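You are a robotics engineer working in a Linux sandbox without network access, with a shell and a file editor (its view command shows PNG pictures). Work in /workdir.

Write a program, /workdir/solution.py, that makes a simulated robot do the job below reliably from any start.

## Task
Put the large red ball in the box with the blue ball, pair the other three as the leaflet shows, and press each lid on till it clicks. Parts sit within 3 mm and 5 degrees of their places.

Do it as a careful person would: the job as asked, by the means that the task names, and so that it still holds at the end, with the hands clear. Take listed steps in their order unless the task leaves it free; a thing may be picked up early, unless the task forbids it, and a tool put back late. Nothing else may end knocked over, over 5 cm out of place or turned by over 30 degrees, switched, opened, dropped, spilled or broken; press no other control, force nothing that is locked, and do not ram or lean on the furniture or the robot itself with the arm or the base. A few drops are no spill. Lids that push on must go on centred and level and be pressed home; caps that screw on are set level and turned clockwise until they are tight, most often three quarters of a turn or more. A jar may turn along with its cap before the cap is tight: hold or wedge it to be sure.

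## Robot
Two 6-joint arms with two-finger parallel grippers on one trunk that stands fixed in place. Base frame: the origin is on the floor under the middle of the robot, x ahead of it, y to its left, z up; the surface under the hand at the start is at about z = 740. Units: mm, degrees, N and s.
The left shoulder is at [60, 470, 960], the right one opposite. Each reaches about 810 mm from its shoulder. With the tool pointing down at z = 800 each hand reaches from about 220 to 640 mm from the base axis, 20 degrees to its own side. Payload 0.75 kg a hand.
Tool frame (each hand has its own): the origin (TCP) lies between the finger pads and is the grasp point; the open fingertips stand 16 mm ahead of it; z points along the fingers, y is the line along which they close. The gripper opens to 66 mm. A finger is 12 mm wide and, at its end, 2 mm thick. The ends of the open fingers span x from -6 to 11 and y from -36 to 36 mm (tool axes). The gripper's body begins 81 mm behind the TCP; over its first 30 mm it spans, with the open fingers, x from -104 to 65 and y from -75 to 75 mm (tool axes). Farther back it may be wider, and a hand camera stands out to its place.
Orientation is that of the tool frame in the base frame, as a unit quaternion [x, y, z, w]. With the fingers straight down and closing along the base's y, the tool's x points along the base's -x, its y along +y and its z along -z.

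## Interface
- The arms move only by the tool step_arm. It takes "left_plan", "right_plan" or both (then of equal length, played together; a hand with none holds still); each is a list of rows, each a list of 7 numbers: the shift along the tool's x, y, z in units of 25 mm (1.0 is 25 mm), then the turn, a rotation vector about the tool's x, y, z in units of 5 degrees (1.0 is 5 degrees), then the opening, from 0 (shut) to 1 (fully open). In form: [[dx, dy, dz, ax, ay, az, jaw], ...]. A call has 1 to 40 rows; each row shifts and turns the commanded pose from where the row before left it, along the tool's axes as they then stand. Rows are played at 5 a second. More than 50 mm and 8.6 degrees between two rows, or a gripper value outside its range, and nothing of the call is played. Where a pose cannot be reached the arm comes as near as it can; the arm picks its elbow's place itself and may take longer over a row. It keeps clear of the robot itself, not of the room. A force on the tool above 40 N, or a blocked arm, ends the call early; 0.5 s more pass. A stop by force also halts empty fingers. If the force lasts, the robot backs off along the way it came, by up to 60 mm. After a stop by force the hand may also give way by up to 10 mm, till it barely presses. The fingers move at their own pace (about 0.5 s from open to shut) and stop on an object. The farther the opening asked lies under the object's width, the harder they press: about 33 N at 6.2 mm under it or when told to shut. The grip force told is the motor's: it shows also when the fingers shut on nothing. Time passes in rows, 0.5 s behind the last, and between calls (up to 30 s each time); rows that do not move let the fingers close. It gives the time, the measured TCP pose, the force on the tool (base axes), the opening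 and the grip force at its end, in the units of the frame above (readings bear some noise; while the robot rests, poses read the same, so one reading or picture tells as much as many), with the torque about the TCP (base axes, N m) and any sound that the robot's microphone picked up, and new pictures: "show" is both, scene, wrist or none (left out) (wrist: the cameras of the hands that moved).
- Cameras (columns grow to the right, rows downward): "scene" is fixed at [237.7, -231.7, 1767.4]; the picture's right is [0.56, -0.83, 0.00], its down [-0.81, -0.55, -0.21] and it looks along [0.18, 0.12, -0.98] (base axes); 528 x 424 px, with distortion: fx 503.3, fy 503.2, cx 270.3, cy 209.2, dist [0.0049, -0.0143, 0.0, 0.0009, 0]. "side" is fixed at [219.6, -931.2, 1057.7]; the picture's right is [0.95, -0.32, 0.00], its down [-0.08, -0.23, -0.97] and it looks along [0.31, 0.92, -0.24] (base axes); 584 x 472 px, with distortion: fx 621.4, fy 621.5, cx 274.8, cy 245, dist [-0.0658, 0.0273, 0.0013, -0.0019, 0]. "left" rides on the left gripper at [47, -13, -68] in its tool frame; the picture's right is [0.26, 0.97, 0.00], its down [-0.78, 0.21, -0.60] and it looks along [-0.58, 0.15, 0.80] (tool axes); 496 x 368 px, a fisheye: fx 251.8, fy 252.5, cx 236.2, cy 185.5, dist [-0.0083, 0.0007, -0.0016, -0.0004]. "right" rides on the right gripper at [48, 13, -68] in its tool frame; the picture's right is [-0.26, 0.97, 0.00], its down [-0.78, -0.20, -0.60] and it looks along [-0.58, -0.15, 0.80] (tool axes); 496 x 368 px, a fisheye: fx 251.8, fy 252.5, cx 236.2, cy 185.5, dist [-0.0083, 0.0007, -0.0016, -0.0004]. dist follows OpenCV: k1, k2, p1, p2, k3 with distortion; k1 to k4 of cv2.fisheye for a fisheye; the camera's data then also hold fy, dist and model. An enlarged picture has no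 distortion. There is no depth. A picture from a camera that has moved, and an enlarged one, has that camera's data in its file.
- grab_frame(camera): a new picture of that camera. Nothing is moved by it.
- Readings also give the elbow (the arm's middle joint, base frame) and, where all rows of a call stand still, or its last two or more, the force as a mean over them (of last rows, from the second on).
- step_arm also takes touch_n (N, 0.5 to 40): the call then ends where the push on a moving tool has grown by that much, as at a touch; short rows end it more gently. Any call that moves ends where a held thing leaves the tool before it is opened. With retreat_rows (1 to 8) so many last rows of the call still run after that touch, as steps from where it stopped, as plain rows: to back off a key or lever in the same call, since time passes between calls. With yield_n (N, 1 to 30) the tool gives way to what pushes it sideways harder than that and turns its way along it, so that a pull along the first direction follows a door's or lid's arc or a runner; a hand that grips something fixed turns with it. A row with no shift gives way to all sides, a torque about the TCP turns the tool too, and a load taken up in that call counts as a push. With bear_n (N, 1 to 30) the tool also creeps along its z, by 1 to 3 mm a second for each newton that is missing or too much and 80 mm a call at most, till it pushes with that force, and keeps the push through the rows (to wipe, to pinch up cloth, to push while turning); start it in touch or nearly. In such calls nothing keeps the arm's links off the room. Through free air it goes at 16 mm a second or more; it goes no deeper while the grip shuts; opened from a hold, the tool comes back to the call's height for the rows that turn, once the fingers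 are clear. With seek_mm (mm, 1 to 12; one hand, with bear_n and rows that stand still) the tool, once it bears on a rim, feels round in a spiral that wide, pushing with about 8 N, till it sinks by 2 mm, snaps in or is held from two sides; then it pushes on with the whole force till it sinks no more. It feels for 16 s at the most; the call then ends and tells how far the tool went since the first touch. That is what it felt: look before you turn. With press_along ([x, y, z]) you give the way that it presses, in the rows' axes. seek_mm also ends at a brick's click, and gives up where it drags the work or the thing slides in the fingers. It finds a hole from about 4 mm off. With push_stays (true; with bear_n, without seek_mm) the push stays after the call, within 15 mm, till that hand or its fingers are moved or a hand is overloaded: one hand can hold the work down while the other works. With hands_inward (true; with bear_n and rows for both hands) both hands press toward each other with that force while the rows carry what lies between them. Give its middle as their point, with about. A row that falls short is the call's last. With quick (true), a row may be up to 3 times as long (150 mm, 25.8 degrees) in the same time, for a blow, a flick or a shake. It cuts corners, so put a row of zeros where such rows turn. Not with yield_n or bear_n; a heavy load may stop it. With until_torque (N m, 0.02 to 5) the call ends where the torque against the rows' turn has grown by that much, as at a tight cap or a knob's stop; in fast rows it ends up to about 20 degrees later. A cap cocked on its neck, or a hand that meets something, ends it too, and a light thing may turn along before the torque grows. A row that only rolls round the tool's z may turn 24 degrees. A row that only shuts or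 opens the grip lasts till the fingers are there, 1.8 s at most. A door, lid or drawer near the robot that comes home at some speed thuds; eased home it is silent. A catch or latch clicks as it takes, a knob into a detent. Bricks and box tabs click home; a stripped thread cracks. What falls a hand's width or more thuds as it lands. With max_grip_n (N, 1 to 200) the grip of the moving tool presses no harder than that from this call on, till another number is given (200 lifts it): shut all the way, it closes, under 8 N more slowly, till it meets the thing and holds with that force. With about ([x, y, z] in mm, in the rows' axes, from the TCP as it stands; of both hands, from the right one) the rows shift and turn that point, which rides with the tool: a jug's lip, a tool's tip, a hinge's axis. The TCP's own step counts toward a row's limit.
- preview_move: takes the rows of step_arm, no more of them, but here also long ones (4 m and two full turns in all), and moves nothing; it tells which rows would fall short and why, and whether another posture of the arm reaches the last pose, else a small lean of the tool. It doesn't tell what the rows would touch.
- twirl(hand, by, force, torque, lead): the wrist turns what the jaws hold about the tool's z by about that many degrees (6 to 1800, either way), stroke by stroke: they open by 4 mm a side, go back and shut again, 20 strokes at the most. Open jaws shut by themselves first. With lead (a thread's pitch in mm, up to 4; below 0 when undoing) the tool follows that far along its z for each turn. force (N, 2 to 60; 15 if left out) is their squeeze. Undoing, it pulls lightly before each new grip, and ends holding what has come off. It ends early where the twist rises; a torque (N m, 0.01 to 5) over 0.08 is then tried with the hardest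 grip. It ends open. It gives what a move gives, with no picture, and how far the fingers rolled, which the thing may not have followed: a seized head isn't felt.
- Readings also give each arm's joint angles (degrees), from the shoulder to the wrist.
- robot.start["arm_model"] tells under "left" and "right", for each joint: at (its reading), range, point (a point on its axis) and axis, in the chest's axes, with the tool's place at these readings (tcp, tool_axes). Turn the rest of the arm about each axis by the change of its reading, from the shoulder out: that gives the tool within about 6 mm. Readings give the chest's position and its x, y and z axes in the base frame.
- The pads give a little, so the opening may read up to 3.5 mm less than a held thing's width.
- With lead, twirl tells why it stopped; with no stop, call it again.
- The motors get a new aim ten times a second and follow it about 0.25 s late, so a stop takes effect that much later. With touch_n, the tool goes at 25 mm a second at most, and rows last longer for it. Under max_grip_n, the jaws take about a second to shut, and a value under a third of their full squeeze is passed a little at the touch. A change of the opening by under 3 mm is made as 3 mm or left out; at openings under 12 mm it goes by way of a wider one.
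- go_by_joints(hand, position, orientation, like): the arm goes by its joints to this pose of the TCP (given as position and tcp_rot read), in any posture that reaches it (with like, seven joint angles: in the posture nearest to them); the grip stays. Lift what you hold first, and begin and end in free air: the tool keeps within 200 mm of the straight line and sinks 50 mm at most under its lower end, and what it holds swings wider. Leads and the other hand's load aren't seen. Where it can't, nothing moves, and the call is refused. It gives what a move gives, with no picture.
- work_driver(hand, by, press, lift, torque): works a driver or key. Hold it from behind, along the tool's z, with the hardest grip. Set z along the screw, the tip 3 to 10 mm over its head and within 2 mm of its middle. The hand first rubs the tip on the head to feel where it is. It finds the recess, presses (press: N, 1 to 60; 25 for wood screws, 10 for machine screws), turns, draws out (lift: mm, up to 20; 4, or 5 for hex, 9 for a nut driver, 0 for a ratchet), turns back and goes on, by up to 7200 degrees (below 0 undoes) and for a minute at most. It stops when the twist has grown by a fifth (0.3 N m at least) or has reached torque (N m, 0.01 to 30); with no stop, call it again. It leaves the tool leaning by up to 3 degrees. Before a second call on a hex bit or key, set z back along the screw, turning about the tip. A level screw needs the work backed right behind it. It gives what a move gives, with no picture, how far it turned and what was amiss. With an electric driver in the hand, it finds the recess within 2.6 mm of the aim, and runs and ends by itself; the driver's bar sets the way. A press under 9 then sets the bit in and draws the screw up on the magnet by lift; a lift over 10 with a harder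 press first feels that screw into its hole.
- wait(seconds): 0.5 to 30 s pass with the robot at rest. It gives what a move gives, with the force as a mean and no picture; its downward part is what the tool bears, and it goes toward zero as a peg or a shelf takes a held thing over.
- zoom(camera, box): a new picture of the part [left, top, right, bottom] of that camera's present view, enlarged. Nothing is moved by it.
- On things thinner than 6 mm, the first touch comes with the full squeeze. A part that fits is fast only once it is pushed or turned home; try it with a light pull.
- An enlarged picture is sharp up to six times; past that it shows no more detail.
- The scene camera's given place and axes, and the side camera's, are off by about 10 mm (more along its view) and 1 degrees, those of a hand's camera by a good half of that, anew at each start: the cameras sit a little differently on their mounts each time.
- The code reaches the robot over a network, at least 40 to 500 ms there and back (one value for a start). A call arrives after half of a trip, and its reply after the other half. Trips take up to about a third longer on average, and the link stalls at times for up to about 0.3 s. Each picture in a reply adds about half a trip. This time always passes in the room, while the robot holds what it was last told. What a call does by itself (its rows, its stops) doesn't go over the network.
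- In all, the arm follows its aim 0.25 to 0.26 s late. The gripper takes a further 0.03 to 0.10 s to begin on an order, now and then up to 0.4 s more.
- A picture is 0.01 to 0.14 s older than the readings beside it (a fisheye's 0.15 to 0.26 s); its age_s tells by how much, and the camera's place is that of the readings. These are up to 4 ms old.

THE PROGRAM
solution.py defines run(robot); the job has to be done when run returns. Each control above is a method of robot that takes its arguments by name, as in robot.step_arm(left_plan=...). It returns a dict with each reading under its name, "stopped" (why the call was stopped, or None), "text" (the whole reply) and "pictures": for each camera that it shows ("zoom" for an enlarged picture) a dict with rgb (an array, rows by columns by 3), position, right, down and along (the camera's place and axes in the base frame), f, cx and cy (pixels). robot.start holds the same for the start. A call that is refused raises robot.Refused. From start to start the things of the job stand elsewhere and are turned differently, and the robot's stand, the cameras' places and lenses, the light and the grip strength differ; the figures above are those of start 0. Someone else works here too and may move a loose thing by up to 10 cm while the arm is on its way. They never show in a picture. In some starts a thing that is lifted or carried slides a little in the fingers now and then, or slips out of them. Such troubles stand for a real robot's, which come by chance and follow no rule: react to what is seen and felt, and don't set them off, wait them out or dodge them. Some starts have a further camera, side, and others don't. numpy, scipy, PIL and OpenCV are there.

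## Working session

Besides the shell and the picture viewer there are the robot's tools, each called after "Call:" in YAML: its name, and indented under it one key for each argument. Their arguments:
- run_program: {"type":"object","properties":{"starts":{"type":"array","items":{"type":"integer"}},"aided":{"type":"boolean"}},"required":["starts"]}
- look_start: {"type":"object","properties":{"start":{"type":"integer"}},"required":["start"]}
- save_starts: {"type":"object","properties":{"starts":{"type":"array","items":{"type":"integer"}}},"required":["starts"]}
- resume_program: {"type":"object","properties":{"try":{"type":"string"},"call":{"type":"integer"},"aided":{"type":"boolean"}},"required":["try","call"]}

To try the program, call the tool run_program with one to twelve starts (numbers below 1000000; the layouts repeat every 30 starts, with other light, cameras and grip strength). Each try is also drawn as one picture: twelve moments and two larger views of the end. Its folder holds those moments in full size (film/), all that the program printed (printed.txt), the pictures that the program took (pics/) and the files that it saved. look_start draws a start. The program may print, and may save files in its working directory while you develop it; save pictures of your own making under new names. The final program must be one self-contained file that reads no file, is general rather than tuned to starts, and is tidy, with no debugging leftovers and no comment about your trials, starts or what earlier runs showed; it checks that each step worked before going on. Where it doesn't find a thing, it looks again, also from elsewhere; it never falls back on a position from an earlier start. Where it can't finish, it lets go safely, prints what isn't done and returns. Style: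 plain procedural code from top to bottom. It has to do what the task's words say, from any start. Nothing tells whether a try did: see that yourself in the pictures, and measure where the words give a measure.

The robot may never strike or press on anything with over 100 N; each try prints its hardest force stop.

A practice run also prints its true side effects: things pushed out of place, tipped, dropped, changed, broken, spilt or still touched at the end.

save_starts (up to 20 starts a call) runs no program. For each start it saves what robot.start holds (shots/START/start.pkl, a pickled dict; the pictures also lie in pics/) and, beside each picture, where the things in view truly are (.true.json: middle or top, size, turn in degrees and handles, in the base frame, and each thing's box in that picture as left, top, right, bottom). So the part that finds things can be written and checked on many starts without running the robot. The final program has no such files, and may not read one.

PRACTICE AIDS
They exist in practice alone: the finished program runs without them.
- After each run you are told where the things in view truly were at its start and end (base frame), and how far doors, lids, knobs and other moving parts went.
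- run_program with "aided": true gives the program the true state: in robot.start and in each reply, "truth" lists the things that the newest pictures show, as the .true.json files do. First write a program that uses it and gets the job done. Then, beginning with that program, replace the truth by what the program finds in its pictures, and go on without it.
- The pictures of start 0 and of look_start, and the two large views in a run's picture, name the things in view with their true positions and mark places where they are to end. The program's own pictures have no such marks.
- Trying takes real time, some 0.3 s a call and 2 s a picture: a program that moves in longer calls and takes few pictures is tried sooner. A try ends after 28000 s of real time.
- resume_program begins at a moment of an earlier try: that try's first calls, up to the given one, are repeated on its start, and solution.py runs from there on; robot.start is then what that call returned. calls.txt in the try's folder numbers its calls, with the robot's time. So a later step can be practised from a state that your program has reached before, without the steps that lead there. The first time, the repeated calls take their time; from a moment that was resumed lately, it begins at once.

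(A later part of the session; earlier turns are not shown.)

```bash
cd /workdir && wc -l src/* && cat src/p1_geometry.py src/p2_edges.py
```

```text
  207 src/p1_geometry.py
  198 src/p2_edges.py
  220 src/p3_finding.py
  319 src/p4_arms.py
  167 src/p5_planning.py
  362 src/p6_job.py
 1473 total
"""Pairs the loose balls with those in the sample boxes and presses the four lids on."""
import cv2
import numpy as np
from scipy.optimize import linear_sum_assignment
from scipy.spatial.transform import Rotation

# The leaflet's steps in their order: (loose ball, the boxed ball that it joins).
PAIRS = (("red", "blue"), ("yellow", "green"), ("white", "orange"), ("pink", "black"))
HANDS = ("left", "right")
SIDE = {"left": 1, "right": -1}

# Sizes in mm. Heights on the rack are counted from the table.
TABLE = 740.0
BALL = 11.0
BOX_Y = (120.0, 40.0, -40.0, -120.0)
SEAT_X, SEAT_Z = 17.0, 23.0
SHOULDER_Z, RIM_Z = 22.0, 30.0
LID = np.array([37.0, 24.0, 9.4])
LEAFLET_HALF, LEAFLET_SLOPE = 205.0, 62.0
UP = np.array([0.0, 0.0, 1.0])

# The arms: widest opening, the frame between the fingertips, and figures for the six joints in degrees.
OPEN = 66.0
TIPS = np.array([[1, 0, 0, 3.3], [0, 1, 0, 0], [0, 0, 1, 16], [0, 0, 0, 1]])
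KINK = np.array([0, 11.25, -11.25, 0, 0, 0])
GIVE = np.array([0.3, 0.22, 0.3, 0.7, 0.7, 0.7])
SAG = np.array([0, -0.14, -0.2, -0.7, -0.7, 0])
DRAG = np.array([0.22, 0.15, 0.15, 0.15, 0.15, 0.4])
DRAG_PER_LOAD = np.array([0, 0.08, 0.09, 0.1, 0.1, 0])
LEAST_STEP = np.array([0.025, 0.03, 0.06, 0.1, 0.1, 0.2])
AIM_LIMITS = np.array([[-170, -80, 8, -173, 1, -174], [170, 80.8, 160, 173, 125, 174]])
PLAN_LIMITS = np.array([[-150, -50, 14, -115, 8, -169], [150, 80, 150, 115, 118, 169]])
PLAN_EASE = np.array([20, 8, 25, 30, 15, 15])

# Planning: the fingertips' height on their way, and the cost of a pose that is at a limit.
CARRY_Z = TABLE + 62
BALL_OPENING, BALL_DEPTH, LID_OPENING = 33.0, 4.5, 58.0
AT_LIMIT, DETOUR = 10.0, 5.0

# Tints under white light, each scaled to its largest channel.
TABLE_TINT = np.array([1.0, 0.915, 0.76])
TINTS = {"red": (1, 0.17, 0.15), "yellow": (1, 0.84, 0.2), "white": (1, 0.99, 0.97), "pink": (1, 0.61, 0.76),
         "blue": (0.17, 0.41, 1), "green": (0.16, 1, 0.4), "orange": (1, 0.5, 0.24), "black": (1, 1, 1)}


# ---------------------------------------------------------------- poses

def turn(vector):
    return Rotation.from_rotvec(vector, degrees=True).as_matrix()


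def turn_of(matrix):
    return Rotation.from_matrix(matrix).as_rotvec(degrees=True)


def about_y(angle):
    c, s = np.cos(np.radians(angle)), np.sin(np.radians(angle))
    return np.array([[c, 0, s], [0, 1, 0], [-s, 0, c]])


def about_z(angle):
    c, s = np.cos(np.radians(angle)), np.sin(np.radians(angle))
    return np.array([[c, -s, 0], [s, c, 0], [0, 0, 1]])


def pose(position, axes=np.eye(3)):
    frame = np.eye(4)
    frame[:3, :3], frame[:3, 3] = axes, position
    return frame


def inverse(frame):
    return pose(-frame[:3, 3] @ frame[:3, :3], frame[:3, :3].T)


def apply(frame, points):
    return np.asarray(points, float) @ frame[:3, :3].T + frame[:3, 3]


def raised(frame, height):
    return pose(height * UP) @ frame


def nudge(step, centre):
    """The motion that turns by step[3:] about centre and shifts by step[:3]."""
    axes = turn(step[3:])
    return pose(centre - axes @ centre + step[:3], axes)


def gap(frame, other):
    """Shift and turn that lead from other to frame."""
    return np.r_[frame[:3, 3] - other[:3, 3], turn_of(frame[:3, :3] @ other[:3, :3].T)]


def heading(frame):
    return np.degrees(np.arctan2(frame[1, 0], frame[0, 0]))


def tilt(frame):
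    return np.degrees(np.arccos(np.clip(frame[2, 2], -1, 1)))


def unit(vectors):
    return vectors / (np.linalg.norm(vectors, axis=-1, keepdims=True) + 1e-12)


def first(pair):
    return pair[0]


def length(vector):
    return float(np.linalg.norm(vector))


# ---------------------------------------------------------------- cameras

def told_camera(picture):
    axes = np.array([picture["right"], picture["down"], picture["along"]]).T
    return pose(picture["position"], Rotation.from_matrix(axes).as_matrix())


def project(picture, points):
    """Pixels of points that are given in the camera's frame."""
    x, y, z = points[..., 0], points[..., 1], points[..., 2]
    if picture.get("model") == "fisheye":
        k = picture["dist"]
        radius = np.hypot(x, y) + 1e-9
        angle = np.arctan2(radius, z)
        a2 = np.minimum(angle * angle, 2.5)
        scale = angle * (1 + a2 * (k[0] + a2 * (k[1] + a2 * (k[2] + a2 * k[3])))) / radius
        x, y = x * scale, y * scale
    else:
        z = np.maximum(z, 1.0)
        x, y = x / z, y / z
        if picture.get("dist") is not None:
            k1, k2, p1, p2, k3 = picture["dist"]
            r2 = np.minimum(x * x + y * y, 1.0)
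            gain = 1 + r2 * (k1 + r2 * (k2 + r2 * k3))
            x, y = (x * gain + 2 * p1 * x * y + p2 * (r2 + 2 * x * x),
                    y * gain + 2 * p2 * x * y + p1 * (r2 + 2 * y * y))
    return np.stack([picture["cx"] + picture["f"] * x,
                     picture["cy"] + picture.get("fy", picture["f"]) * y], -1)


def rays(picture, pixels):
    """Unit directions in the camera's frame for pixels."""
    focal = np.array([picture["f"], picture.get("fy", picture["f"])])
    pixels = np.asarray(pixels, float)
    flat = (pixels - [picture["cx"], picture["cy"]]) / focal
    for _ in range(6):
        if picture.get("model") == "fisheye":
            angle = np.linalg.norm(flat, axis=-1, keepdims=True)
            ray = np.concatenate([unit(flat) * np.sin(angle), np.cos(angle)], -1)
        else:
            ray = unit(np.concatenate([flat, np.ones_like(flat[..., :1])], -1))
        flat = flat + (pixels - project(picture, 1000 * ray)) / focal
    return ray


def pixels_of(picture, points):
    return project(picture, apply(inverse(picture["camera"]), points))


def on_level(picture, pixels, height):
    """Where the rays of these pixels meet a level plane."""
    camera = picture["camera"]
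    ray = rays(picture, pixels) @ camera[:3, :3].T
    return camera[:3, 3] + ray * ((height - camera[2, 3]) / np.minimum(ray[..., 2:], -1e-3))


def sample(image, pixels):
    """Interpolated values of an image at pixels."""
    flat = np.asarray(pixels, np.float32).reshape(-1, 1, 2)
    parts = [cv2.remap(image, flat[i:i + 30000], None, cv2.INTER_LINEAR, borderMode=cv2.BORDER_REPLICATE)
             for i in range(0, len(flat), 30000)]
    return np.concatenate(parts or [np.zeros(0)]).reshape(np.shape(pixels)[:-1] + image.shape[2:])


def in_view(picture, pixels):
    """Which pixels lie in the picture and are hidden neither by a finger nor by the lens's rim."""
    rows, columns = picture["free"].shape
    u = np.clip(np.rint(pixels[..., 0]), 0, columns - 1).astype(int)
    v = np.clip(np.rint(pixels[..., 1]), 0, rows - 1).astype(int)
    return picture["free"][v, u]


def disc(radius):
    return cv2.getStructuringElement(cv2.MORPH_ELLIPSE, (2 * int(radius) + 1,) * 2)


def prepared(picture, balance=1.0):
    """Adds the layers that edges are sought in: brightness, and warmth (tan is high, clear plastic low)."""
    picture = dict(picture)
    rgb = cv2.GaussianBlur(np.asarray(picture["rgb"] * balance, np.float32), (0, 0), 0.6)
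    rgb /= np.percentile(rgb.mean(2), 85) + 1e-6
    free = np.zeros(rgb.shape[:2], bool)
    free[3:-3, 3:-3] = True
    if picture.get("model") == "fisheye":
        v, u = np.indices(free.shape)
        free &= np.hypot(u - picture["cx"], v - picture["cy"]) < 1.05 * picture["f"]
    picture.update(colour=rgb, layers=np.dstack([rgb.mean(2), 3 * warmth(rgb)]), free=free,
                   camera=told_camera(picture), balance=balance)
    return picture


def warmth(rgb):
    return (rgb[..., 0] - 0.5 * (rgb[..., 1] + rgb[..., 2])) / (rgb.mean(-1) + 0.1)


# ---------------------------------------------------------------- edge models and their fit

def edge_points(start, end, higher, layer, spacing, weight=1.0):
    """Rows of: point, direction, side on which the layer is higher, layer, weight."""
    start, end = np.array(start, float), np.array(end, float)
    count = max(2, int(length(end - start) / spacing))
    points = start + np.outer((np.arange(count) + 0.5) / count, end - start)
    return np.c_[points, np.tile(np.r_[unit(end - start), higher, layer, weight], (count, 1))]


def rectangle_points(centre, half_x, half_y, inside, layer, spacing, weight=1.0):
    corners = np.array(centre) + np.array([[-1, -1, 0], [1, -1, 0], [1, 1, 0], [-1, 1, 0]]) * [half_x, half_y, 0]
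    inward = np.array([[0, 1, 0], [-1, 0, 0], [0, -1, 0], [1, 0, 0]])
    return np.vstack([edge_points(corners[i], corners[(i + 1) % 4], inside * inward[i], layer, spacing, weight)
                      for i in range(4)])


def hidden_by_block(points, eye, low, high):
    way = eye - points
    way = np.where(np.abs(way) < 1e-9, 1e-9, way)
    a, b = (np.array(low) - points) / way, (np.array(high) - points) / way
    enter, leave = np.minimum(a, b).max(1), np.maximum(a, b).min(1)
    return (enter < leave) & (leave > 0) & (enter < 1)


def hidden_by_ball(points, eye, centre, radius):
    way = unit(eye - points)
    along = ((centre - points) * way).sum(1)
    return (along > 0) & (np.linalg.norm(points + along[:, None] * way - centre, axis=1) < radius)


def rack_edges(eye, lidded=(), balls=()):
    """The rack's edges that can be seen from eye, all in the rack's frame."""
    parts = [rectangle_points((-12.7, 0, 8), 62.2, 165, -1, 1, 6, 0.5),
             rectangle_points((-12.7, 0, 0), 62.2, 165, -1, 1, 6, 0.3)]
    parts[0] = parts[0][((eye - parts[0][:, :3]) * parts[0][:, 6:9]).sum(1) < 0]
    blocks = [((-74.7, -164.8, 0.1), (49.3, 164.8, 7.8))]
    for box, y in enumerate(BOX_Y):
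        parts.append(rectangle_points((-58.1, y, 8.1), 13, 28, 1, 0, 3))
        parts.append(rectangle_points((0, y, SHOULDER_Z), 37, 24, 1, 0, 3, 0.4 if box in lidded else 1))
        if box not in lidded:
            rim = rectangle_points((0, y, RIM_Z), 33.2, 20.2, 1, 0, 2.5)
            outward = -((eye - rim[:, :3]) * rim[:, 6:9]).sum(1) / (eye[2] - RIM_Z)
            parts.append(rim[(outward > 0.1) | (outward < -0.6)])
            parts.append(rectangle_points((0, y, RIM_Z - 0.2), 29.8, 16.8, -1, 0, 2.5, 0.6))
        else:
            blocks.append(((-37, y - 24, SHOULDER_Z + 1), (37, y + 24, SHOULDER_Z + 19)))
        blocks += [((-41.5, y - 28.5, 8), (41.5, y + 28.5, 15)), ((-36.8, y - 23.8, 8), (36.8, y + 23.8, 21.8)),
                   ((-33.4, y - 20.4, 8), (33.4, y + 20.4, 29.6))]
    edges = np.vstack(parts)
    for low, high in blocks:
        edges = edges[~hidden_by_block(edges[:, :3], eye, low, high)]
    for centre in [np.array([SEAT_X, y, SEAT_Z]) for y in BOX_Y] + list(balls):
        edges = edges[~hidden_by_ball(edges[:, :3], eye, centre, BALL + 0.7)]
    return edges


def ball_edges(eye):
    """The outline of a ball that lies at the origin."""
    toward = unit(eye)
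    first = unit(np.cross(toward, np.eye(3)[np.abs(toward).argmin()]))
    angles = np.linspace(0, 2 * np.pi, 90, endpoint=False)[:, None]
    spoke = np.cos(angles) * first + np.sin(angles) * np.cross(toward, first)
    sine = min(BALL / length(eye), 0.9)
    points = BALL * (sine * toward + np.sqrt(1 - sine * sine) * spoke)
    return np.c_[points, np.cross(toward, spoke), spoke, np.full(90, 2), np.ones(90)]


def lid_edges(eye):
    """The outline and the upper edges of a lid that lies at the origin."""
    parts = []
    for along in range(3):
        first, second = np.eye(3)[(along + 1) % 3], np.eye(3)[(along + 2) % 3]
        half = np.eye(3)[along] * (LID - 1)
        for a in (first, -first):
            for b in (second, -second):
                middle = (a + b) * LID
                if ((eye - middle) @ a > 0) != ((eye - middle) @ b > 0):
                    parts.append(edge_points(middle - half, middle + half, a + b, 1, 1.0))
                elif middle[2] > 0:
                    parts.append(edge_points(middle - half, middle + half, a + b - UP, 1, 1.0, 0.4))
    return np.vstack(parts)


def finger_section(opening, back, side):
    """Corners of a finger's cross-section, that far back from its tip, in the frame between the tips."""
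    inner, outer = opening / 2 + 0.099 * back, opening / 2 + 1.93 + 0.426 * min(back, 58)
    front, rear = 4.9 + 0.202 * back + 0.8 * max(back - 54, 0), -4.9 - 0.361 * back
    return np.array([[front, side * outer, -back], [front, side * inner, -back],
                     [rear, side * inner, -back], [rear, side * outer, -back]])


def finger_edges(opening):
    parts = []
    for side in (-1, 1):
        tip, near, far = (finger_section(opening, back, side) for back in (0, 1, 36))
        parts += [edge_points(near[0], far[0], (0, side, 0), 0, 1.0), edge_points(near[2], far[2], (-1, 0, 0), 0, 1.0),
                  edge_points(tip[1] - [1, 0, 0], tip[2] + [1, 0, 0], (0, 0, 1), 0, 0.6)]
    return np.vstack(parts)


def edge_view(picture, seen, edges):
    """Pixels of edge points, and the normals there that point to the higher side."""
    at, ahead, beside = (project(picture, apply(seen, edges[:, :3] + 0.2 * offset))
                         for offset in (0, edges[:, 3:6], edges[:, 6:9]))
    normal = unit(ahead - at) @ np.array([[0, 1], [-1, 0]])
    return at, normal * np.sign(((beside - at) * normal).sum(1, keepdims=True))


def edge_slopes(picture, at, normal, layer, reach):
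    """The layer's rise along each normal, in half pixels from -reach to reach. Layer 2 is any change of colour."""
    steps = np.arange(-reach - 1, reach + 1.1, 0.5)
    line = at[:, None] + steps[None, :, None] * normal[:, None]
    across = (normal @ np.array([[0, 1], [-1, 0]]))[:, None]
    values, colours = (sum(sample(picture[name], line + k * across) for k in (-1.5, 0, 1.5)) / 3
                       for name in ("layers", "colour"))
    light = colours ** 2.2 / (2.2 * colours.mean(1, keepdims=True) ** 1.2 + 0.05)
    change = np.linalg.norm(light[:, 4:] - light[:, :-4], axis=2)
    slopes = np.dstack([values[:, 4:] - values[:, :-4], change])
    return steps[2:-2], slopes[np.arange(len(at)), :, layer.astype(int)]


def refine_fit(picture, seen, guess, model, centre, spread, reaches):
    """Pulls the pose of a model in the camera's frame onto the edges in the picture."""
    failed = dict(seen=seen, score=0.0, share=0.0, count=0, doubt=np.diag(spread ** 2))
    for reach in reaches:
        edges = model(inverse(seen)[:3, 3])
        at, normal = edge_view(picture, seen, edges)
        keep = in_view(picture, at)
        edges, at, normal = edges[keep], at[keep], normal[keep]
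        if len(edges) < 20:
            return failed
        steps, slope = edge_slopes(picture, at, normal, edges[:, 9], reach + 1)
        before, middle, after = slope[:, :-2], slope[:, 1:-1], slope[:, 2:]
        strength = np.where((middle >= before) & (middle > after), np.clip(middle / 0.12 - 0.15, 0, 1), 0)
        offsets = steps[1:-1] + 0.25 * (before - after) / np.minimum(before - 2 * middle + after, -1e-6)
        offsets = np.where(strength > 0, offsets, 0)
        jacobian = np.stack([((project(picture, apply(seen @ nudge(0.05 * step, centre), edges[:, :3])) - at)
                              * normal).sum(1) / 0.05 for step in np.eye(6)], 1)
        so_far = gap(inverse(guess) @ seen @ pose(centre), pose(centre))
        step, index = np.zeros(6), np.arange(len(at))
        for width in (0.7 * reach, 0.5 * reach, 0.35 * reach):
            miss = offsets - (jacobian @ step)[:, None]
            liking = strength / (1 + (miss / width) ** 2) ** 2
            best = liking.argmax(1)
            weight = liking[index, best] * edges[:, 10]
            normal_matrix = jacobian.T @ (jacobian * weight[:, None]) + np.diag(spread ** -2.0)
            step = np.linalg.solve(normal_matrix, jacobian.T @ (weight * offsets[index, best]) - so_far / spread ** 2)
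        seen = seen @ nudge(step, centre)
    penalty = 0.3 * (((so_far + step) / spread) ** 2).sum()
    return dict(seen=seen, score=weight.sum() - penalty, share=weight.sum() / edges[:, 10].sum(), count=len(edges),
                doubt=np.linalg.inv(normal_matrix))


def likely_poses(picture, guess, model, centre, spread, wanted):
    """Poses about the guess at which the model lies on edges, found by a shrinking random search."""
    edges = model(inverse(guess)[:3, 3])
    at, normal = edge_view(picture, guess, edges)
    size = np.array(picture["free"].shape[::-1])
    near = np.flatnonzero((np.abs(at - size / 2) < size / 2 + 20).all(1))
    near = near[::max(1, len(near) // 250)]
    if len(near) < 20:
        return []
    edges, normal = edges[near], normal[near]
    layer, index = edges[:, 9].astype(int), np.arange(len(edges))
    random = np.random.default_rng(0)
    steps = random.normal(size=(1500, 6)) * spread
    for blur, scatter in ((3.0, 0.25), (2.0, 0.1), (1.3, 0.0)):
        layers = cv2.GaussianBlur(picture["layers"], (0, 0), blur)
        points = np.einsum("nij,mj->nmi", turn(steps[:, 3:]), edges[:, :3] - centre) + centre + steps[:, None, :3]
        at = project(picture, apply(guess, points))
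        slope = sum(sample(np.gradient(layers, axis=1 - axis), at)[:, index, layer] * normal[:, axis]
                    for axis in (0, 1))
        score = (np.clip(slope * blur / 0.06, -0.5, 1) * in_view(picture, at) * edges[:, 10]).sum(1)
        order = np.argsort(0.3 * ((steps / spread) ** 2).sum(1) - score)[:40]
        steps, at = steps[order], at[order]
        if scatter:
            steps = np.vstack([steps, np.repeat(steps, 15, 0) + random.normal(size=(600, 6)) * spread * scatter])
    chosen = []
    for i in range(len(steps)):
        if len(chosen) < wanted and all(np.abs(at[i] - at[j]).mean() > 1.5 for j in chosen):
            chosen.append(i)
    return [guess @ nudge(steps[i], centre) for i in chosen]


def fit_model(picture, guess, model, centre, spread, enough):
    """Best pose of a model in the camera's frame; spread is the guess's doubt in mm and degrees about centre."""
    centre, spread = np.array(centre, float), np.array(spread, float)
    reaches = (8, 6, 4, 3, 2.5, 2.5)
    best = refine_fit(picture, guess, guess, model, centre, spread, reaches)
    if best["share"] < enough:
        for start in likely_poses(picture, guess, model, centre, spread, 4):
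            fit = refine_fit(picture, start, guess, model, centre, spread, reaches[1:])
            if fit["score"] > best["score"]:
                best = fit
    return best
```

```bash
cd /workdir && cat src/p3_finding.py
```

```text
# ---------------------------------------------------------------- finding things in a picture

def flat_view(picture, frame, half_x, half_y, step):
    """The picture as it falls on the x-y plane of a frame, with the place of each cell."""
    x, y = np.mgrid[-half_x:half_x + 0.01:step, -half_y:half_y + 0.01:step]
    places = apply(frame, np.dstack([x, y, 0 * x]))
    pixels = pixels_of(picture, places)
    return dict(rgb=sample(picture["colour"], pixels), seen=in_view(picture, pixels), places=places, step=step)


def table_view(picture, height, step):
    """A view from above of the whole work area, in which the table's brightness is 1 and its warmth 0."""
    view = flat_view(picture, pose([500, 0, TABLE + height]), 340, 560, step)
    view["seen"] &= unit(picture["camera"][:3, 3] - view["places"])[..., 2] > 0.62
    tan = view["seen"] & (np.abs(warmth(view["rgb"]) - 0.17) < 0.06)
    if tan.sum() > 50:
        view["rgb"] /= np.percentile(view["rgb"][tan].mean(1), 60)
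    view["warmth"] = warmth(view["rgb"])
    view["warmth"] -= np.median(view["warmth"][tan]) if tan.sum() > 50 else 0.16
    return view


def colour_balance(picture):
    """Gains that give the table, the commonest light colour in the work area, its tint under white light."""
    view = flat_view(prepared(picture), pose([450, 50, TABLE]), 170, 380, 5)
    colours = view["rgb"][view["seen"]]
    colours = colours[colours.mean(1) > 0.6 * np.percentile(colours.mean(1), 85)]
    tints = colours / colours.mean(1, keepdims=True)
    alike = np.linalg.norm(tints[::40, None] - tints[None], axis=2) < 0.03
    votes = alike.sum(1) * (warmth(tints[::40]) > np.percentile(warmth(tints), 5) + 0.06)
    return TABLE_TINT / np.median(tints[alike[votes.argmax()]], axis=0)


def likeness(rgb, colour):
    """How well colours suit a ball, from 0 to 1."""
    top = rgb.max(-1)
    miss = np.linalg.norm(rgb / (top[..., None] + 1e-6) - np.float32(TINTS[colour]), axis=-1)
    if colour == "white":
        return np.clip(1.8 - miss / 0.11, 0, 1) * np.clip((top - 0.45) / 0.3, 0, 1)
    if colour == "black":
        return np.clip(1.5 - miss / 0.3, 0, 1) * np.clip((0.6 - top) / 0.15, 0, 1)
    return np.clip(1.6 - miss / 0.17, 0, 1) * np.clip(top / 0.2, 0, 1)


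def within(view, frame, half_x, half_y):
    local = apply(inverse(frame), view["places"])
    return (np.abs(local[..., 0]) < half_x) & (np.abs(local[..., 1]) < half_y)


def coolness(view):
    """1 where a cell is light and greyer than the table, as paper and the lids are; 0.5 where that can't be told."""
    known = view["seen"] & (view["rgb"].mean(2) > 0.35)
    return np.where(known, np.clip((-view["warmth"] - 0.025) / 0.045, 0, 1), 0.5)


def pattern_scores(view, layer, pattern, size, angles):
    """For each cell, the best agreement of a turned pattern(x, y) with a layer, and the angle of that."""
    cells = int(size / view["step"])
    x, y = np.mgrid[-cells:cells + 1, -cells:cells + 1] * view["step"]
    scores = []
    for angle in np.radians(angles):
        kernel = pattern(x * np.cos(angle) + y * np.sin(angle), y * np.cos(angle) - x * np.sin(angle))
        kernel = np.where(kernel > 0, kernel / kernel[kernel > 0].sum(), kernel / -kernel[kernel < 0].sum())
        scores.append(cv2.filter2D(np.float32(layer), -1, np.float32(kernel), borderType=cv2.BORDER_CONSTANT))
    return np.max(scores, 0), np.asarray(angles)[np.argmax(scores, 0)]


def peaks(score, apart, count):
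    """The cells of the highest scores that lie some cells apart."""
    score, found = np.float32(score).copy(), []
    for _ in range(count):
        cell = np.unravel_index(score.argmax(), score.shape)
        found.append(cell)
        cv2.circle(score, (int(cell[1]), int(cell[0])), int(apart), -9.0, -1)
    return found


def rack_pattern(x, y):
    across = np.abs(y % 80 - 40)
    plate = (np.abs(x + 12.5) < 62) & (np.abs(y) < 165)
    label = (np.abs(x + 58) < 13) & (across < 28)
    wall = (np.abs(x) < 37) & (across < 24) & ((np.abs(x) > 29) | (across > 16))
    return plate * (2.0 * (label | wall) - 1)


def find_rack(picture):
    """The rack's frame on the table as this camera's data have it, or None."""
    view = table_view(picture, 18, 3.0)
    layer = np.clip(view["rgb"].mean(2), 0.6, 1.5) * view["seen"]
    score, angle = pattern_scores(view, layer, rack_pattern, 185, np.arange(-45, 46, 3))
    fits = []
    for cell in peaks(score, 12, 3):
        guess = pose([*view["places"][cell][:2], TABLE], about_z(angle[cell]))
        fits.append(fit_model(picture, inverse(picture["camera"]) @ guess, rack_edges, (0, 0, 20),
                              (6, 6, 15, 0.8, 0.8, 2), 0.9))
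    fit = max(fits, key=lambda one: one["score"])
    return picture["camera"] @ fit["seen"] if fit["share"] > 0.5 else None


def leaflet_pattern(x, y):
    paper = (x > 0) & (x < 25) & (np.abs(y) < LEAFLET_HALF)
    return 2.0 * paper - ((np.abs(x) < 25) & (np.abs(y) < LEAFLET_HALF + 40))


def find_leaflet(picture, rack):
    """The middle of the standing leaflet's foot, with x pointing behind it, or None."""
    view = table_view(picture, 0, 3.0)
    behind = apply(inverse(rack), view["places"])[..., 0] > 60
    score, angle = pattern_scores(view, coolness(view) * behind, leaflet_pattern, 250, np.arange(-40, 41, 1.5))
    cell = peaks(score * within(view, rack, 400, 280), 1, 1)[0]
    return pose(view["places"][cell], about_z(angle[cell])) if score[cell] > 0.45 else None


def on_leaflet(view, leaflet):
    if leaflet is None:
        return np.zeros(view["seen"].shape, bool)
    local = apply(inverse(leaflet), view["places"])
    return (local[..., 0] > -3) & (np.abs(local[..., 1]) < LEAFLET_HALF + 8 + 0.8 * local[..., 0])


def find_boxed_colours(picture, rack):
    """For each colour that lies in a box at the start, the number of its box."""
    names = [boxed for _, boxed in PAIRS]
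    patches = [flat_view(picture, rack @ pose([SEAT_X, y, SEAT_Z]), 6, 6, 1.0)["rgb"] for y in BOX_Y]
    suits = np.array([[likeness(patch, name).mean() for patch in patches] for name in names])
    return dict(zip(names, linear_sum_assignment(-suits)[1].tolist()))


def lid_pattern(x, y):
    outside = np.maximum(np.abs(x) - LID[0], np.abs(y) - LID[1])
    return 1.0 * (outside < 0) - ((outside > 4) & (outside < 12))


def fit_lid(picture, guess, spread):
    """A lid's frame near the guess, and the share of its outline that was found."""
    fit = fit_model(picture, inverse(picture["camera"]) @ guess, lid_edges, (0, 0, 0), spread, 0.85)
    return picture["camera"] @ fit["seen"], fit["share"] * (fit["count"] > 70)


def find_lids(picture, rack, leaflet, covered):
    """Frames of the lids that are not pressed on yet, the plainest first."""
    view = table_view(picture, LID[2], 2.0)
    plate = rack @ pose([-12.5, 0, 0])
    on_rack = within(view, plate, 65, 168)
    if (on_rack & view["seen"]).any():
        view["warmth"][on_rack] -= np.percentile(view["warmth"][on_rack & view["seen"]], 65)
    layer = coolness(view) * ~on_leaflet(view, leaflet)
    for box in covered:
        layer[within(view, rack @ pose([0, BOX_Y[box], 0]), LID[0] + 10, LID[1] + 10)] = 0
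    score, angle = pattern_scores(view, layer, lid_pattern, 62, np.arange(-90, 90, 6))
    lids = []
    for cell in peaks(score, 22, 6):
        if score[cell] > 0.5:
            lid, share = fit_lid(picture, pose(view["places"][cell], about_z(angle[cell])), (3, 3, 0.5, 0.1, 0.1, 4))
            if share > 0.5 and score[cell] + share > 1.2:
                lids.append(lid)
    return lids


def find_spots(picture, half_x, half_y, angles):
    """Frames on the bare table, between the arms, that have room for a thing of this size."""
    view = table_view(picture, 0, 4.0)
    bare = view["seen"] & (np.abs(cv2.blur(view["warmth"], (3, 3))) < 0.04)
    view["places"] = view["places"][::4, ::4]
    between = within(view, pose([400, 0, 0]), 200, 330)
    x, y = np.mgrid[-20:21, -20:21] * view["step"]
    spots = []
    for angle in angles:
        kernel = np.float32((np.abs(np.dstack([x, y, 0 * x]) @ about_z(angle))[..., :2] <= [half_x, half_y]).all(2))
        taken = cv2.filter2D(np.float32(~bare), -1, kernel)[::4, ::4]
        spots += [pose(place, about_z(angle)) for place in view["places"][between & (taken < 1.5)]]
    return spots


def ball_scores(view, colour, radius):
    """For each cell, how much it looks like the middle of a round thing of that colour."""
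    cells = int(1.7 * radius / view["step"])
    x, y = np.mgrid[-cells:cells + 1, -cells:cells + 1] * view["step"]
    far, angle = np.hypot(x, y) / radius, np.arctan2(y, x)
    smooth = cv2.GaussianBlur(view["rgb"], (0, 0), 0.7 / view["step"])
    gx, gy = (np.gradient(smooth, view["step"], axis=axis) for axis in (0, 1))
    power = (gx * gx + gy * gy).sum(2) + 0.02 ** 2
    ring = np.exp(-((far - 1) / 0.1) ** 2)
    ring, core = ring / ring.sum(), (far < 0.8) / (far < 0.8).sum()
    rounded = sum(cv2.filter2D(np.float32(field.sum(2) / power * view["seen"]), -1, np.float32(ring * wave))
                  for field, wave in ((gx * gx - gy * gy, np.cos(2 * angle)), (2 * gx * gy, np.sin(2 * angle))))
    coloured = cv2.filter2D(np.float32(likeness(view["rgb"], colour) * view["seen"]), -1, np.float32(core))
    return np.maximum(rounded, 0) * coloured


def ball_candidates(view, colour, rack, leaflet):
    """The likeliest places of a ball in a view of the whole work area."""
    score = ball_scores(view, colour, BALL) * ~on_leaflet(view, leaflet)
    for side in (-1, 1):
        score[within(view, rack @ pose([-3, side * 176, 0]), 9, 9)] *= 0.5
    cells = peaks(score, BALL / view["step"], 3)
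    return [view["places"][cell] for cell in cells if score[cell] > max(0.1, 0.5 * score[cells[0]])]


def fit_ball(picture, colour, near, reach, depth):
    """How plainly a ball shows, and its middle; it is sought up to reach across the line of sight, depth along it."""
    camera = picture["camera"]
    sight = unit(near - camera[:3, 3])
    across = unit(np.cross(camera[:3, 1], sight))
    axes = np.c_[across, np.cross(sight, across), sight]
    distance = length(near - camera[:3, 3])
    view = flat_view(picture, pose(near, axes), reach + 16, reach + 16, 0.6)
    inside = np.linalg.norm(view["places"] - near, axis=2) <= reach
    top, guess = 0.0, near
    for scale in 1 + np.array([0, -0.75, 0.75, -1.5, 1.5]) * depth / distance:
        score = ball_scores(view, colour, BALL / scale) * inside
        cell = peaks(score, 1, 1)[0]
        if score[cell] > top + 0.02:
            top, guess = float(score[cell]), camera[:3, 3] + scale * (view["places"][cell] - camera[:3, 3])
    seen = inverse(camera) @ pose(guess, axes)
    fit = refine_fit(picture, seen, seen, ball_edges, np.zeros(3), np.array([2, 2, depth, 0.01, 0.01, 0.01]),
                     (4, 3, 2, 2))
    return top * (fit["share"] > 0.3), (camera @ fit["seen"])[:3, 3]
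```

```bash
cd /workdir && cat src/p4_arms.py
```

```text
# ---------------------------------------------------------------- the arms' model

def new_arm(start, hand):
    """What is known of an arm. Its "errors" are: base shift, joint offsets, tool shift and tool lean."""
    model = start["arm_model"][hand]
    shoulder, elbow, wrist = np.array(model["point"])[[1, 3, 5]]
    arm = dict(hand=hand, shoulder=shoulder + start["chest position"], upper=length(elbow - shoulder),
               fore=length(wrist - elbow), palm=length(model["tcp"] - wrist), errors=np.zeros(14), sightings=[],
               lags=[[] for _ in range(6)], opening=OPEN, lost=False)
    take_readings(arm, start)
    arm["aim"] = arm["tcp"]
    arm["mount"] = inverse(arm["tcp"] @ TIPS) @ told_camera(start["pictures"][hand])
    return arm


def forward(arm, joints):
    waist = about_z(joints[0])
    forearm = waist @ about_y(joints[1] + joints[2])
    axes = forearm @ about_z(joints[3]) @ about_y(joints[4]) @ about_z(joints[5])
    elbow = arm["shoulder"] + arm["upper"] * (waist @ about_y(joints[1]))[:, 2]
    return pose(elbow + arm["fore"] * forearm[:, 2] + arm["palm"] * axes[:, 2], axes)


def backward(arm, tcp):
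    """Joint angles for a TCP pose; the elbow comes out straight where the pose is too far."""
    wrist = tcp[:3, 3] - arm["palm"] * tcp[:3, 2] - arm["shoulder"]
    upper, fore = arm["upper"], arm["fore"]
    bend = np.arccos(np.clip((wrist @ wrist - upper ** 2 - fore ** 2) / (2 * upper * fore), -1, 1))
    lift = np.arccos(wrist[2] / length(wrist)) - np.arctan2(fore * np.sin(bend), upper + fore * np.cos(bend))
    joints = np.degrees([np.arctan2(wrist[1], wrist[0]), lift, bend])
    rest = (about_z(joints[0]) @ about_y(joints[1] + joints[2])).T @ tcp[:3, :3]
    return np.r_[joints, np.degrees([np.arctan2(rest[1, 2], rest[0, 2]), np.arccos(np.clip(rest[2, 2], -1, 1)),
                                     np.arctan2(rest[2, 1], -rest[2, 0])])]


def tool_error(errors):
    return pose(errors[9:12], turn([errors[12], errors[13], 0])) @ TIPS


def tips_at(arm, joints):
    """The true frame between the fingertips at these joint readings."""
    errors = arm["errors"]
    return pose(errors[:3]) @ forward(arm, joints + errors[3:9]) @ tool_error(errors)


def joints_for(arm, tips):
    errors = arm["errors"]
    return backward(arm, pose(-errors[:3]) @ tips @ inverse(tool_error(errors))) - errors[3:9]


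def tips_now(arm):
    return tips_at(arm, arm["joints"])


def joint_effects(arm, joints, point):
    """How a point that rides with the tool shifts for a degree of each joint."""
    here = apply(forward(arm, joints), point)
    return np.array([apply(forward(arm, joints + 0.01 * step), point) - here for step in np.eye(6)]).T / 0.01


def take_readings(arm, reply):
    """Keeps an arm's readings; the finely read position refines the coarsely read joint angles."""
    hand = arm["hand"]
    sign = -SIDE[hand]
    joints = np.array(reply[hand + "_joint angles"])[[0, 1, 3, 4, 5, 6]] * [sign, 1, 1, sign, 1, sign] + KINK
    miss = reply[hand + "_position"] - forward(arm, joints)[:3, 3]
    arm["joints"] = joints + np.linalg.pinv(joint_effects(arm, joints, np.zeros(3))) @ miss
    arm["tcp"] = forward(arm, arm["joints"])
    arm["width"] = reply[hand + "_gripper_width"]
    arm["force"] = np.array(reply.get(hand + "_mean force", reply[hand + "_ft_force"]))


def learn_errors(arm):
    """Fits the arm's errors to all the true poses that its camera has taken from the rack."""
    sightings = arm["sightings"][:6] + arm["sightings"][6:][-24:]
    doubt = np.array([15, 15, 4, 1.5, 1.2, 1.5, 2.5, 2.5, 2.5, 2, 2, 2, 0.4, 0.4])

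    def misses(errors):
        base, tool = pose(errors[:3]), tool_error(errors)
        return np.concatenate([errors / doubt] + [
            weight @ gap(base @ forward(arm, joints + errors[3:9]) @ tool, tips) for joints, tips, weight in sightings])

    for _ in range(3):
        miss = misses(arm["errors"])
        jacobian = np.array([misses(arm["errors"] + 0.01 * step) - miss for step in np.eye(14)]).T / 0.01
        trust = np.ones(len(miss))
        for _ in range(4):
            step = np.linalg.lstsq(jacobian * trust[:, None], -miss * trust, rcond=None)[0]
            trust[14:] = (1 + ((miss + jacobian @ step)[14:] / 3) ** 2) ** -0.5
        arm["errors"] = arm["errors"] + step
        if np.abs(step).max() < 0.5:
            break


def loads(arm, joints):
    """Roughly what each joint bears of the arm's weight, in N m."""
    waist, tcp = about_z(joints[0]), forward(arm, joints)
    forearm = waist @ about_y(joints[1] + joints[2]) @ about_z(joints[3])
    wrist = np.cross(UP, 0.7 * tcp[:3, 2])
    elbow = wrist + np.cross(UP, 3.45 * forearm[:, 2])
    return np.array([0, elbow @ waist[:, 1] + 6.3 * np.sin(np.radians(joints[1])), elbow @ waist[:, 1],
                     wrist @ forearm[:, 2], wrist @ forearm[:, 1], 0])


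def lag_limits(arm, joints):
    """By how much each joint's aim must lead for the joint to slide down (row 0) or up (row 1).

    The joints sag and stick. The estimate is a regression on the lags that this arm has shown so far.
    """
    load = loads(arm, joints)
    limits = np.zeros((2, 6))
    for j in range(6):
        rows = np.array([[*joints, load[j], way, 0] for way in (-1, 1)] + arm["lags"][j][-50:])
        where, borne, way, lag = rows[:, :6], rows[:, 6], rows[:, 7], rows[:, 8]
        usual = SAG[j] * borne + way * (DRAG[j] + DRAG_PER_LOAD[j] * np.abs(borne))
        terms = np.c_[0.15 + 0 * way, 0.4 * SAG[j] * borne, 0.4 * (usual - SAG[j] * borne)]
        apart = ((where[:, None, :5] - where[None, :, :5]) ** 2).sum(2)
        kin = terms @ terms.T + 0.015 * np.exp(-apart / 200) * (1 + (way[:, None] == way))
        limits[:, j] = usual[:2] + kin[:2, 2:] @ np.linalg.solve(kin[2:, 2:] + 0.012 * np.eye(len(rows) - 2),
                                                                 (lag - usual)[2:])
    return limits


# ---------------------------------------------------------------- moving

def play(job, arm, aims, **options):
    """Sends the arm through commanded TCP poses, and keeps its readings and the sounds that were heard."""
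    for first in range(0, len(aims), 40):
        rows, last = [], arm["aim"]
        for aim in aims[first:first + 40]:
            step = inverse(last) @ aim
            rows.append([*(step[:3, 3] / 25).tolist(), *(turn_of(step[:3, :3]) / 5).tolist(),
                         float(np.clip(arm["opening"] / OPEN, 0, 1))])
            last = aim
        reply = job["robot"].step_arm(**{arm["hand"] + "_plan": rows}, **options)
        arm["aim"] = last
        take_readings(arm, reply)
        job["clicks"] += "snap" in reply["text"] or "click" in reply["text"]
        if reply["stopped"] or "out of reach" in reply["text"]:
            arm["aim"], arm["lost"] = arm["tcp"], True
            raise RuntimeError(f"{arm['hand']} arm: {reply['stopped'] or 'out of reach'}")


def follow(job, arm, path):
    """Takes the joints along a path, with the aim leading each one by its friction, and ends without strain."""
    start, path = arm["joints"], np.array(path)
    first, last = lag_limits(arm, start), lag_limits(arm, path[-1])
    way, aims = np.zeros(6), []
    moving = np.abs(path - start).max(0) > LEAST_STEP
    for i, change in enumerate(np.diff(path, axis=0, prepend=[start])):
        way = np.where(moving & (np.abs(change) > 1e-4), np.sign(change), way)
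        limits = first + (last - first) * (i + 1) / len(path)
        aims.append(path[i] + limits.mean(0) + way * (limits[1] - limits[0]) / 2)
    aims += [aims[-1]] * 3 + [path[-1] + last.mean(0)]
    aims = np.clip(aims, AIM_LIMITS[0], AIM_LIMITS[1])
    play(job, arm, [forward(arm, aim) for aim in aims])
    load, lag = loads(arm, arm["joints"]), aims[-2] - arm["joints"]
    slid = (way * (arm["joints"] - np.vstack([start, path[:-1]]))).max(0)
    for j in np.flatnonzero((slid > 3 * LEAST_STEP) | (way * (path[-1] - arm["joints"]) > 2 * LEAST_STEP)):
        arm["lags"][j].append([*arm["joints"], load[j], way[j], lag[j]])


def hand_axes(lean, spin):
    """Tool axes whose z has the level part lean, turned by spin from the usual way round."""
    sine = min(length(lean), 0.999)
    axis = unit(np.array([lean[1], -lean[0], 0.0]))
    return turn(axis * np.degrees(np.arcsin(sine))) @ about_z(spin) @ about_y(180)


def spin_of(tips):
    return -heading(hand_axes(tips[:2, 2], 0).T @ tips[:3, :3])


def straight_path(arm, start, goal, step):
    """Frames on the straight way of the fingertips; the wrist rolls the way that its joint allows."""
    a, b = joints_for(arm, start), joints_for(arm, goal)
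    spin, roughly = spin_of(start), (b[0] - a[0]) - (b[5] - a[5])
    roll = (spin_of(goal) - spin - roughly + 180) % 360 - 180 + roughly
    shift, lean = goal[:3, 3] - start[:3, 3], goal[:2, 2] - start[:2, 2]
    count = int(1.3 * max(length(shift) / step, (abs(roll) + 80 * length(lean)) / 6.5)) + 2
    parts = np.arange(1, count + 1) / count
    parts = parts - 0.3 * np.sin(2 * np.pi * parts) / (2 * np.pi)
    return [pose(start[:3, 3] + s * shift, hand_axes(start[:2, 2] + s * lean, spin + s * roll)) for s in parts]


def move(job, arm, goals, step):
    """Moves the fingertips straight from one goal to the next, by about step mm a row."""
    frames = [tips_now(arm)]
    for goal in goals:
        frames += straight_path(arm, frames[-1], goal, step)
    follow(job, arm, [joints_for(arm, frame) for frame in frames[1:]])


def settle(job, arm, goal, tolerance, step=2.0):
    """Moves to a goal nearby, and goes on correcting till the readings show it within the tolerance."""
    for _ in range(10):
        miss = gap(goal, tips_now(arm))
        if length(miss[:2]) < tolerance and abs(miss[2]) < 1.2 and length(miss[3:]) < 0.3 + tolerance:
            return
        move(job, arm, [goal], step)


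def push_down(job, arm, joints, force):
    """Strains the soft joints so that the fingertips, if held at these joint angles, push straight down."""
    strain = GIVE * -joint_effects(arm, joints, TIPS[:3, 3])[2] * np.degrees(force) / 1000
    limits = lag_limits(arm, joints)
    aim = joints + strain + limits.mean(0) + np.clip(strain / 0.2, -1, 1) * (limits[1] - limits[0]) / 2
    aims = np.clip(np.linspace(backward(arm, arm["aim"]), aim, 7), AIM_LIMITS[0], AIM_LIMITS[1])
    play(job, arm, [forward(arm, aim) for aim in [*aims[1:], aims[-1]]])


def set_fingers(job, arm, opening, **options):
    arm["opening"] = opening
    play(job, arm, [arm["aim"]] * 6, **options)


def take_up_aim(job, arm):
    """Makes the commanded pose known, at the start and after a stop. The hand has to be in free air."""
    aim = forward(arm, arm["joints"] + lag_limits(arm, arm["joints"]).mean(0))
    reply = job["robot"].go_by_joints(hand=arm["hand"], position=aim[:3, 3].tolist(),
                                      orientation=Rotation.from_matrix(aim[:3, :3]).as_quat().tolist())
    arm["aim"], arm["lost"] = aim, False
    take_readings(arm, reply)


def park(job, arm):
    """Takes a hand out to its side, clear of the other arm and of the scene camera's view."""
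    now = tips_now(arm)
    place = np.array([380, 540 * SIDE[arm["hand"]], TABLE + 170])
    if length(now[:3, 3] - place) > 60:
        spin = np.clip(arm["joints"][0] - arm["joints"][5], -90, 90)
        move(job, arm, [raised(now, max(TABLE + 80 - now[2, 3], 0)), pose(place, hand_axes([0, 0], spin))], 35)


# ---------------------------------------------------------------- looking

def scene_picture(job):
    picture = prepared(job["robot"].grab_frame(camera="scene")["pictures"]["scene"], job["balance"])
    return dict(picture, camera=job["scene"], name="scene")


def enlarged(job, picture, points):
    """A new, enlarged picture of the part of a picture that holds these points."""
    size = np.array(picture["free"].shape[::-1])
    pixels = pixels_of(picture, points)
    span = size * np.clip((np.ptp(pixels, axis=0) / size).max(), 1 / 6, 1)
    corner = np.clip((pixels.min(0) + pixels.max(0) - span) / 2, 0, size - span)
    reply = job["robot"].zoom(camera=picture["name"], box=[int(value) for value in (*corner, *(corner + span))])
    return dict(prepared(reply["pictures"]["zoom"], picture["balance"]), camera=picture["camera"])


def corners(frame, half_x, half_y):
    return apply(frame, [[x, y, 0] for x in (-half_x, half_x) for y in (-half_y, half_y)])


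def raw_hand_picture(job, arm):
    return job["robot"].grab_frame(camera=arm["hand"])["pictures"][arm["hand"]]


def hand_picture(job, arm):
    """A picture of the hand's camera, with the fingers masked and the camera's true pose as the model has it."""
    picture = prepared(raw_hand_picture(job, arm), arm["balance"])
    picture.update(camera=tips_now(arm) @ arm["mount"], name=arm["hand"])
    fingers = np.zeros(picture["free"].shape, np.uint8)
    for side in (-1, 1):
        for back in range(0, 80, 4):
            points = np.vstack([finger_section(arm["width"], back + more, side) for more in (0, 4)])
            pixels = project(picture, apply(inverse(arm["mount"]), points))
            cv2.fillConvexPoly(fingers, cv2.convexHull(np.rint(pixels).astype(np.int32)), 1)
    picture["free"] &= cv2.dilate(fingers, disc(4)) == 0
    return picture


def find_mount(job, arm):
    """Finds where the camera sits on the hand, from the outline of the fingers."""
    picture = prepared(raw_hand_picture(job, arm))
    edges = finger_edges(arm["width"])
    fit = fit_model(picture, inverse(picture["camera"]) @ arm["tcp"] @ TIPS, lambda eye: edges, (0, 0, 0),
                    (5, 5, 6, 0.3, 0.3, 0.3), 0.97)
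    arm["mount"], arm["balance"] = inverse(fit["seen"]), colour_balance(picture)
    return fit["share"] > 0.8


def sight_rack(job, arm, picture):
    """Takes the camera's true pose from the rack in the picture, and learns the arm's errors from it."""
    rack, tips = job["rack"], tips_now(arm)
    spread = np.array([3, 3, 3, 1, 1, 1]) * (3.5 if len(arm["sightings"]) < 5 else 0.7)
    fit = fit_model(picture, inverse(picture["camera"]) @ rack, lambda eye: rack_edges(eye, job["covered"]),
                    apply(inverse(rack), tips[:3, 3]), spread, 0.9 if len(arm["sightings"]) < 5 else 0.55)
    if fit["share"] < 0.45 or fit["count"] < 120:
        return False
    picture["camera"] = rack @ inverse(fit["seen"])
    axes = np.kron(np.eye(2), rack[:3, :3])
    doubt = 4 * axes @ fit["doubt"] @ axes.T + np.diag([0.25, 0.25, 0.25, 0.08, 0.08, 0.08]) ** 2
    arm["sightings"].append((arm["joints"], picture["camera"] @ inverse(arm["mount"]),
                             np.linalg.inv(np.linalg.cholesky(doubt))))
    learn_errors(arm)
    return True


def calibrate(job, arm):
    """Looks at the rack from several poses, to learn how the true hand differs from its readings."""
    side, rack = SIDE[arm["hand"]], job["rack"][:3, 3]
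    middle = np.array([min(rack[0] - 50, 460), side * max(side * rack[1] + 60, 30), TABLE])
    outward = unit(middle[:2] - arm["shoulder"][:2])
    views = ((190, 0.3 * outward, 0), (130, (0.45, 0), 20 * side), (100, (0.1, -0.45 * side), -50 * side),
             (130, 0.25 * outward, -100 * side), (110, (0.5, 0), -170 * side), (90, 0.3 * outward, -170 * side))
    mounted = False
    for _ in range(2):
        for height, lean, spin in views:
            move(job, arm, [pose(middle + height * UP, hand_axes(lean, spin))], 30)
            mounted = mounted or find_mount(job, arm)
            if mounted:
                sight_rack(job, arm, hand_picture(job, arm))
        if len(arm["sightings"]) >= 5:
            return
    raise RuntimeError(f"the {arm['hand']} hand's camera does not find the rack")
```

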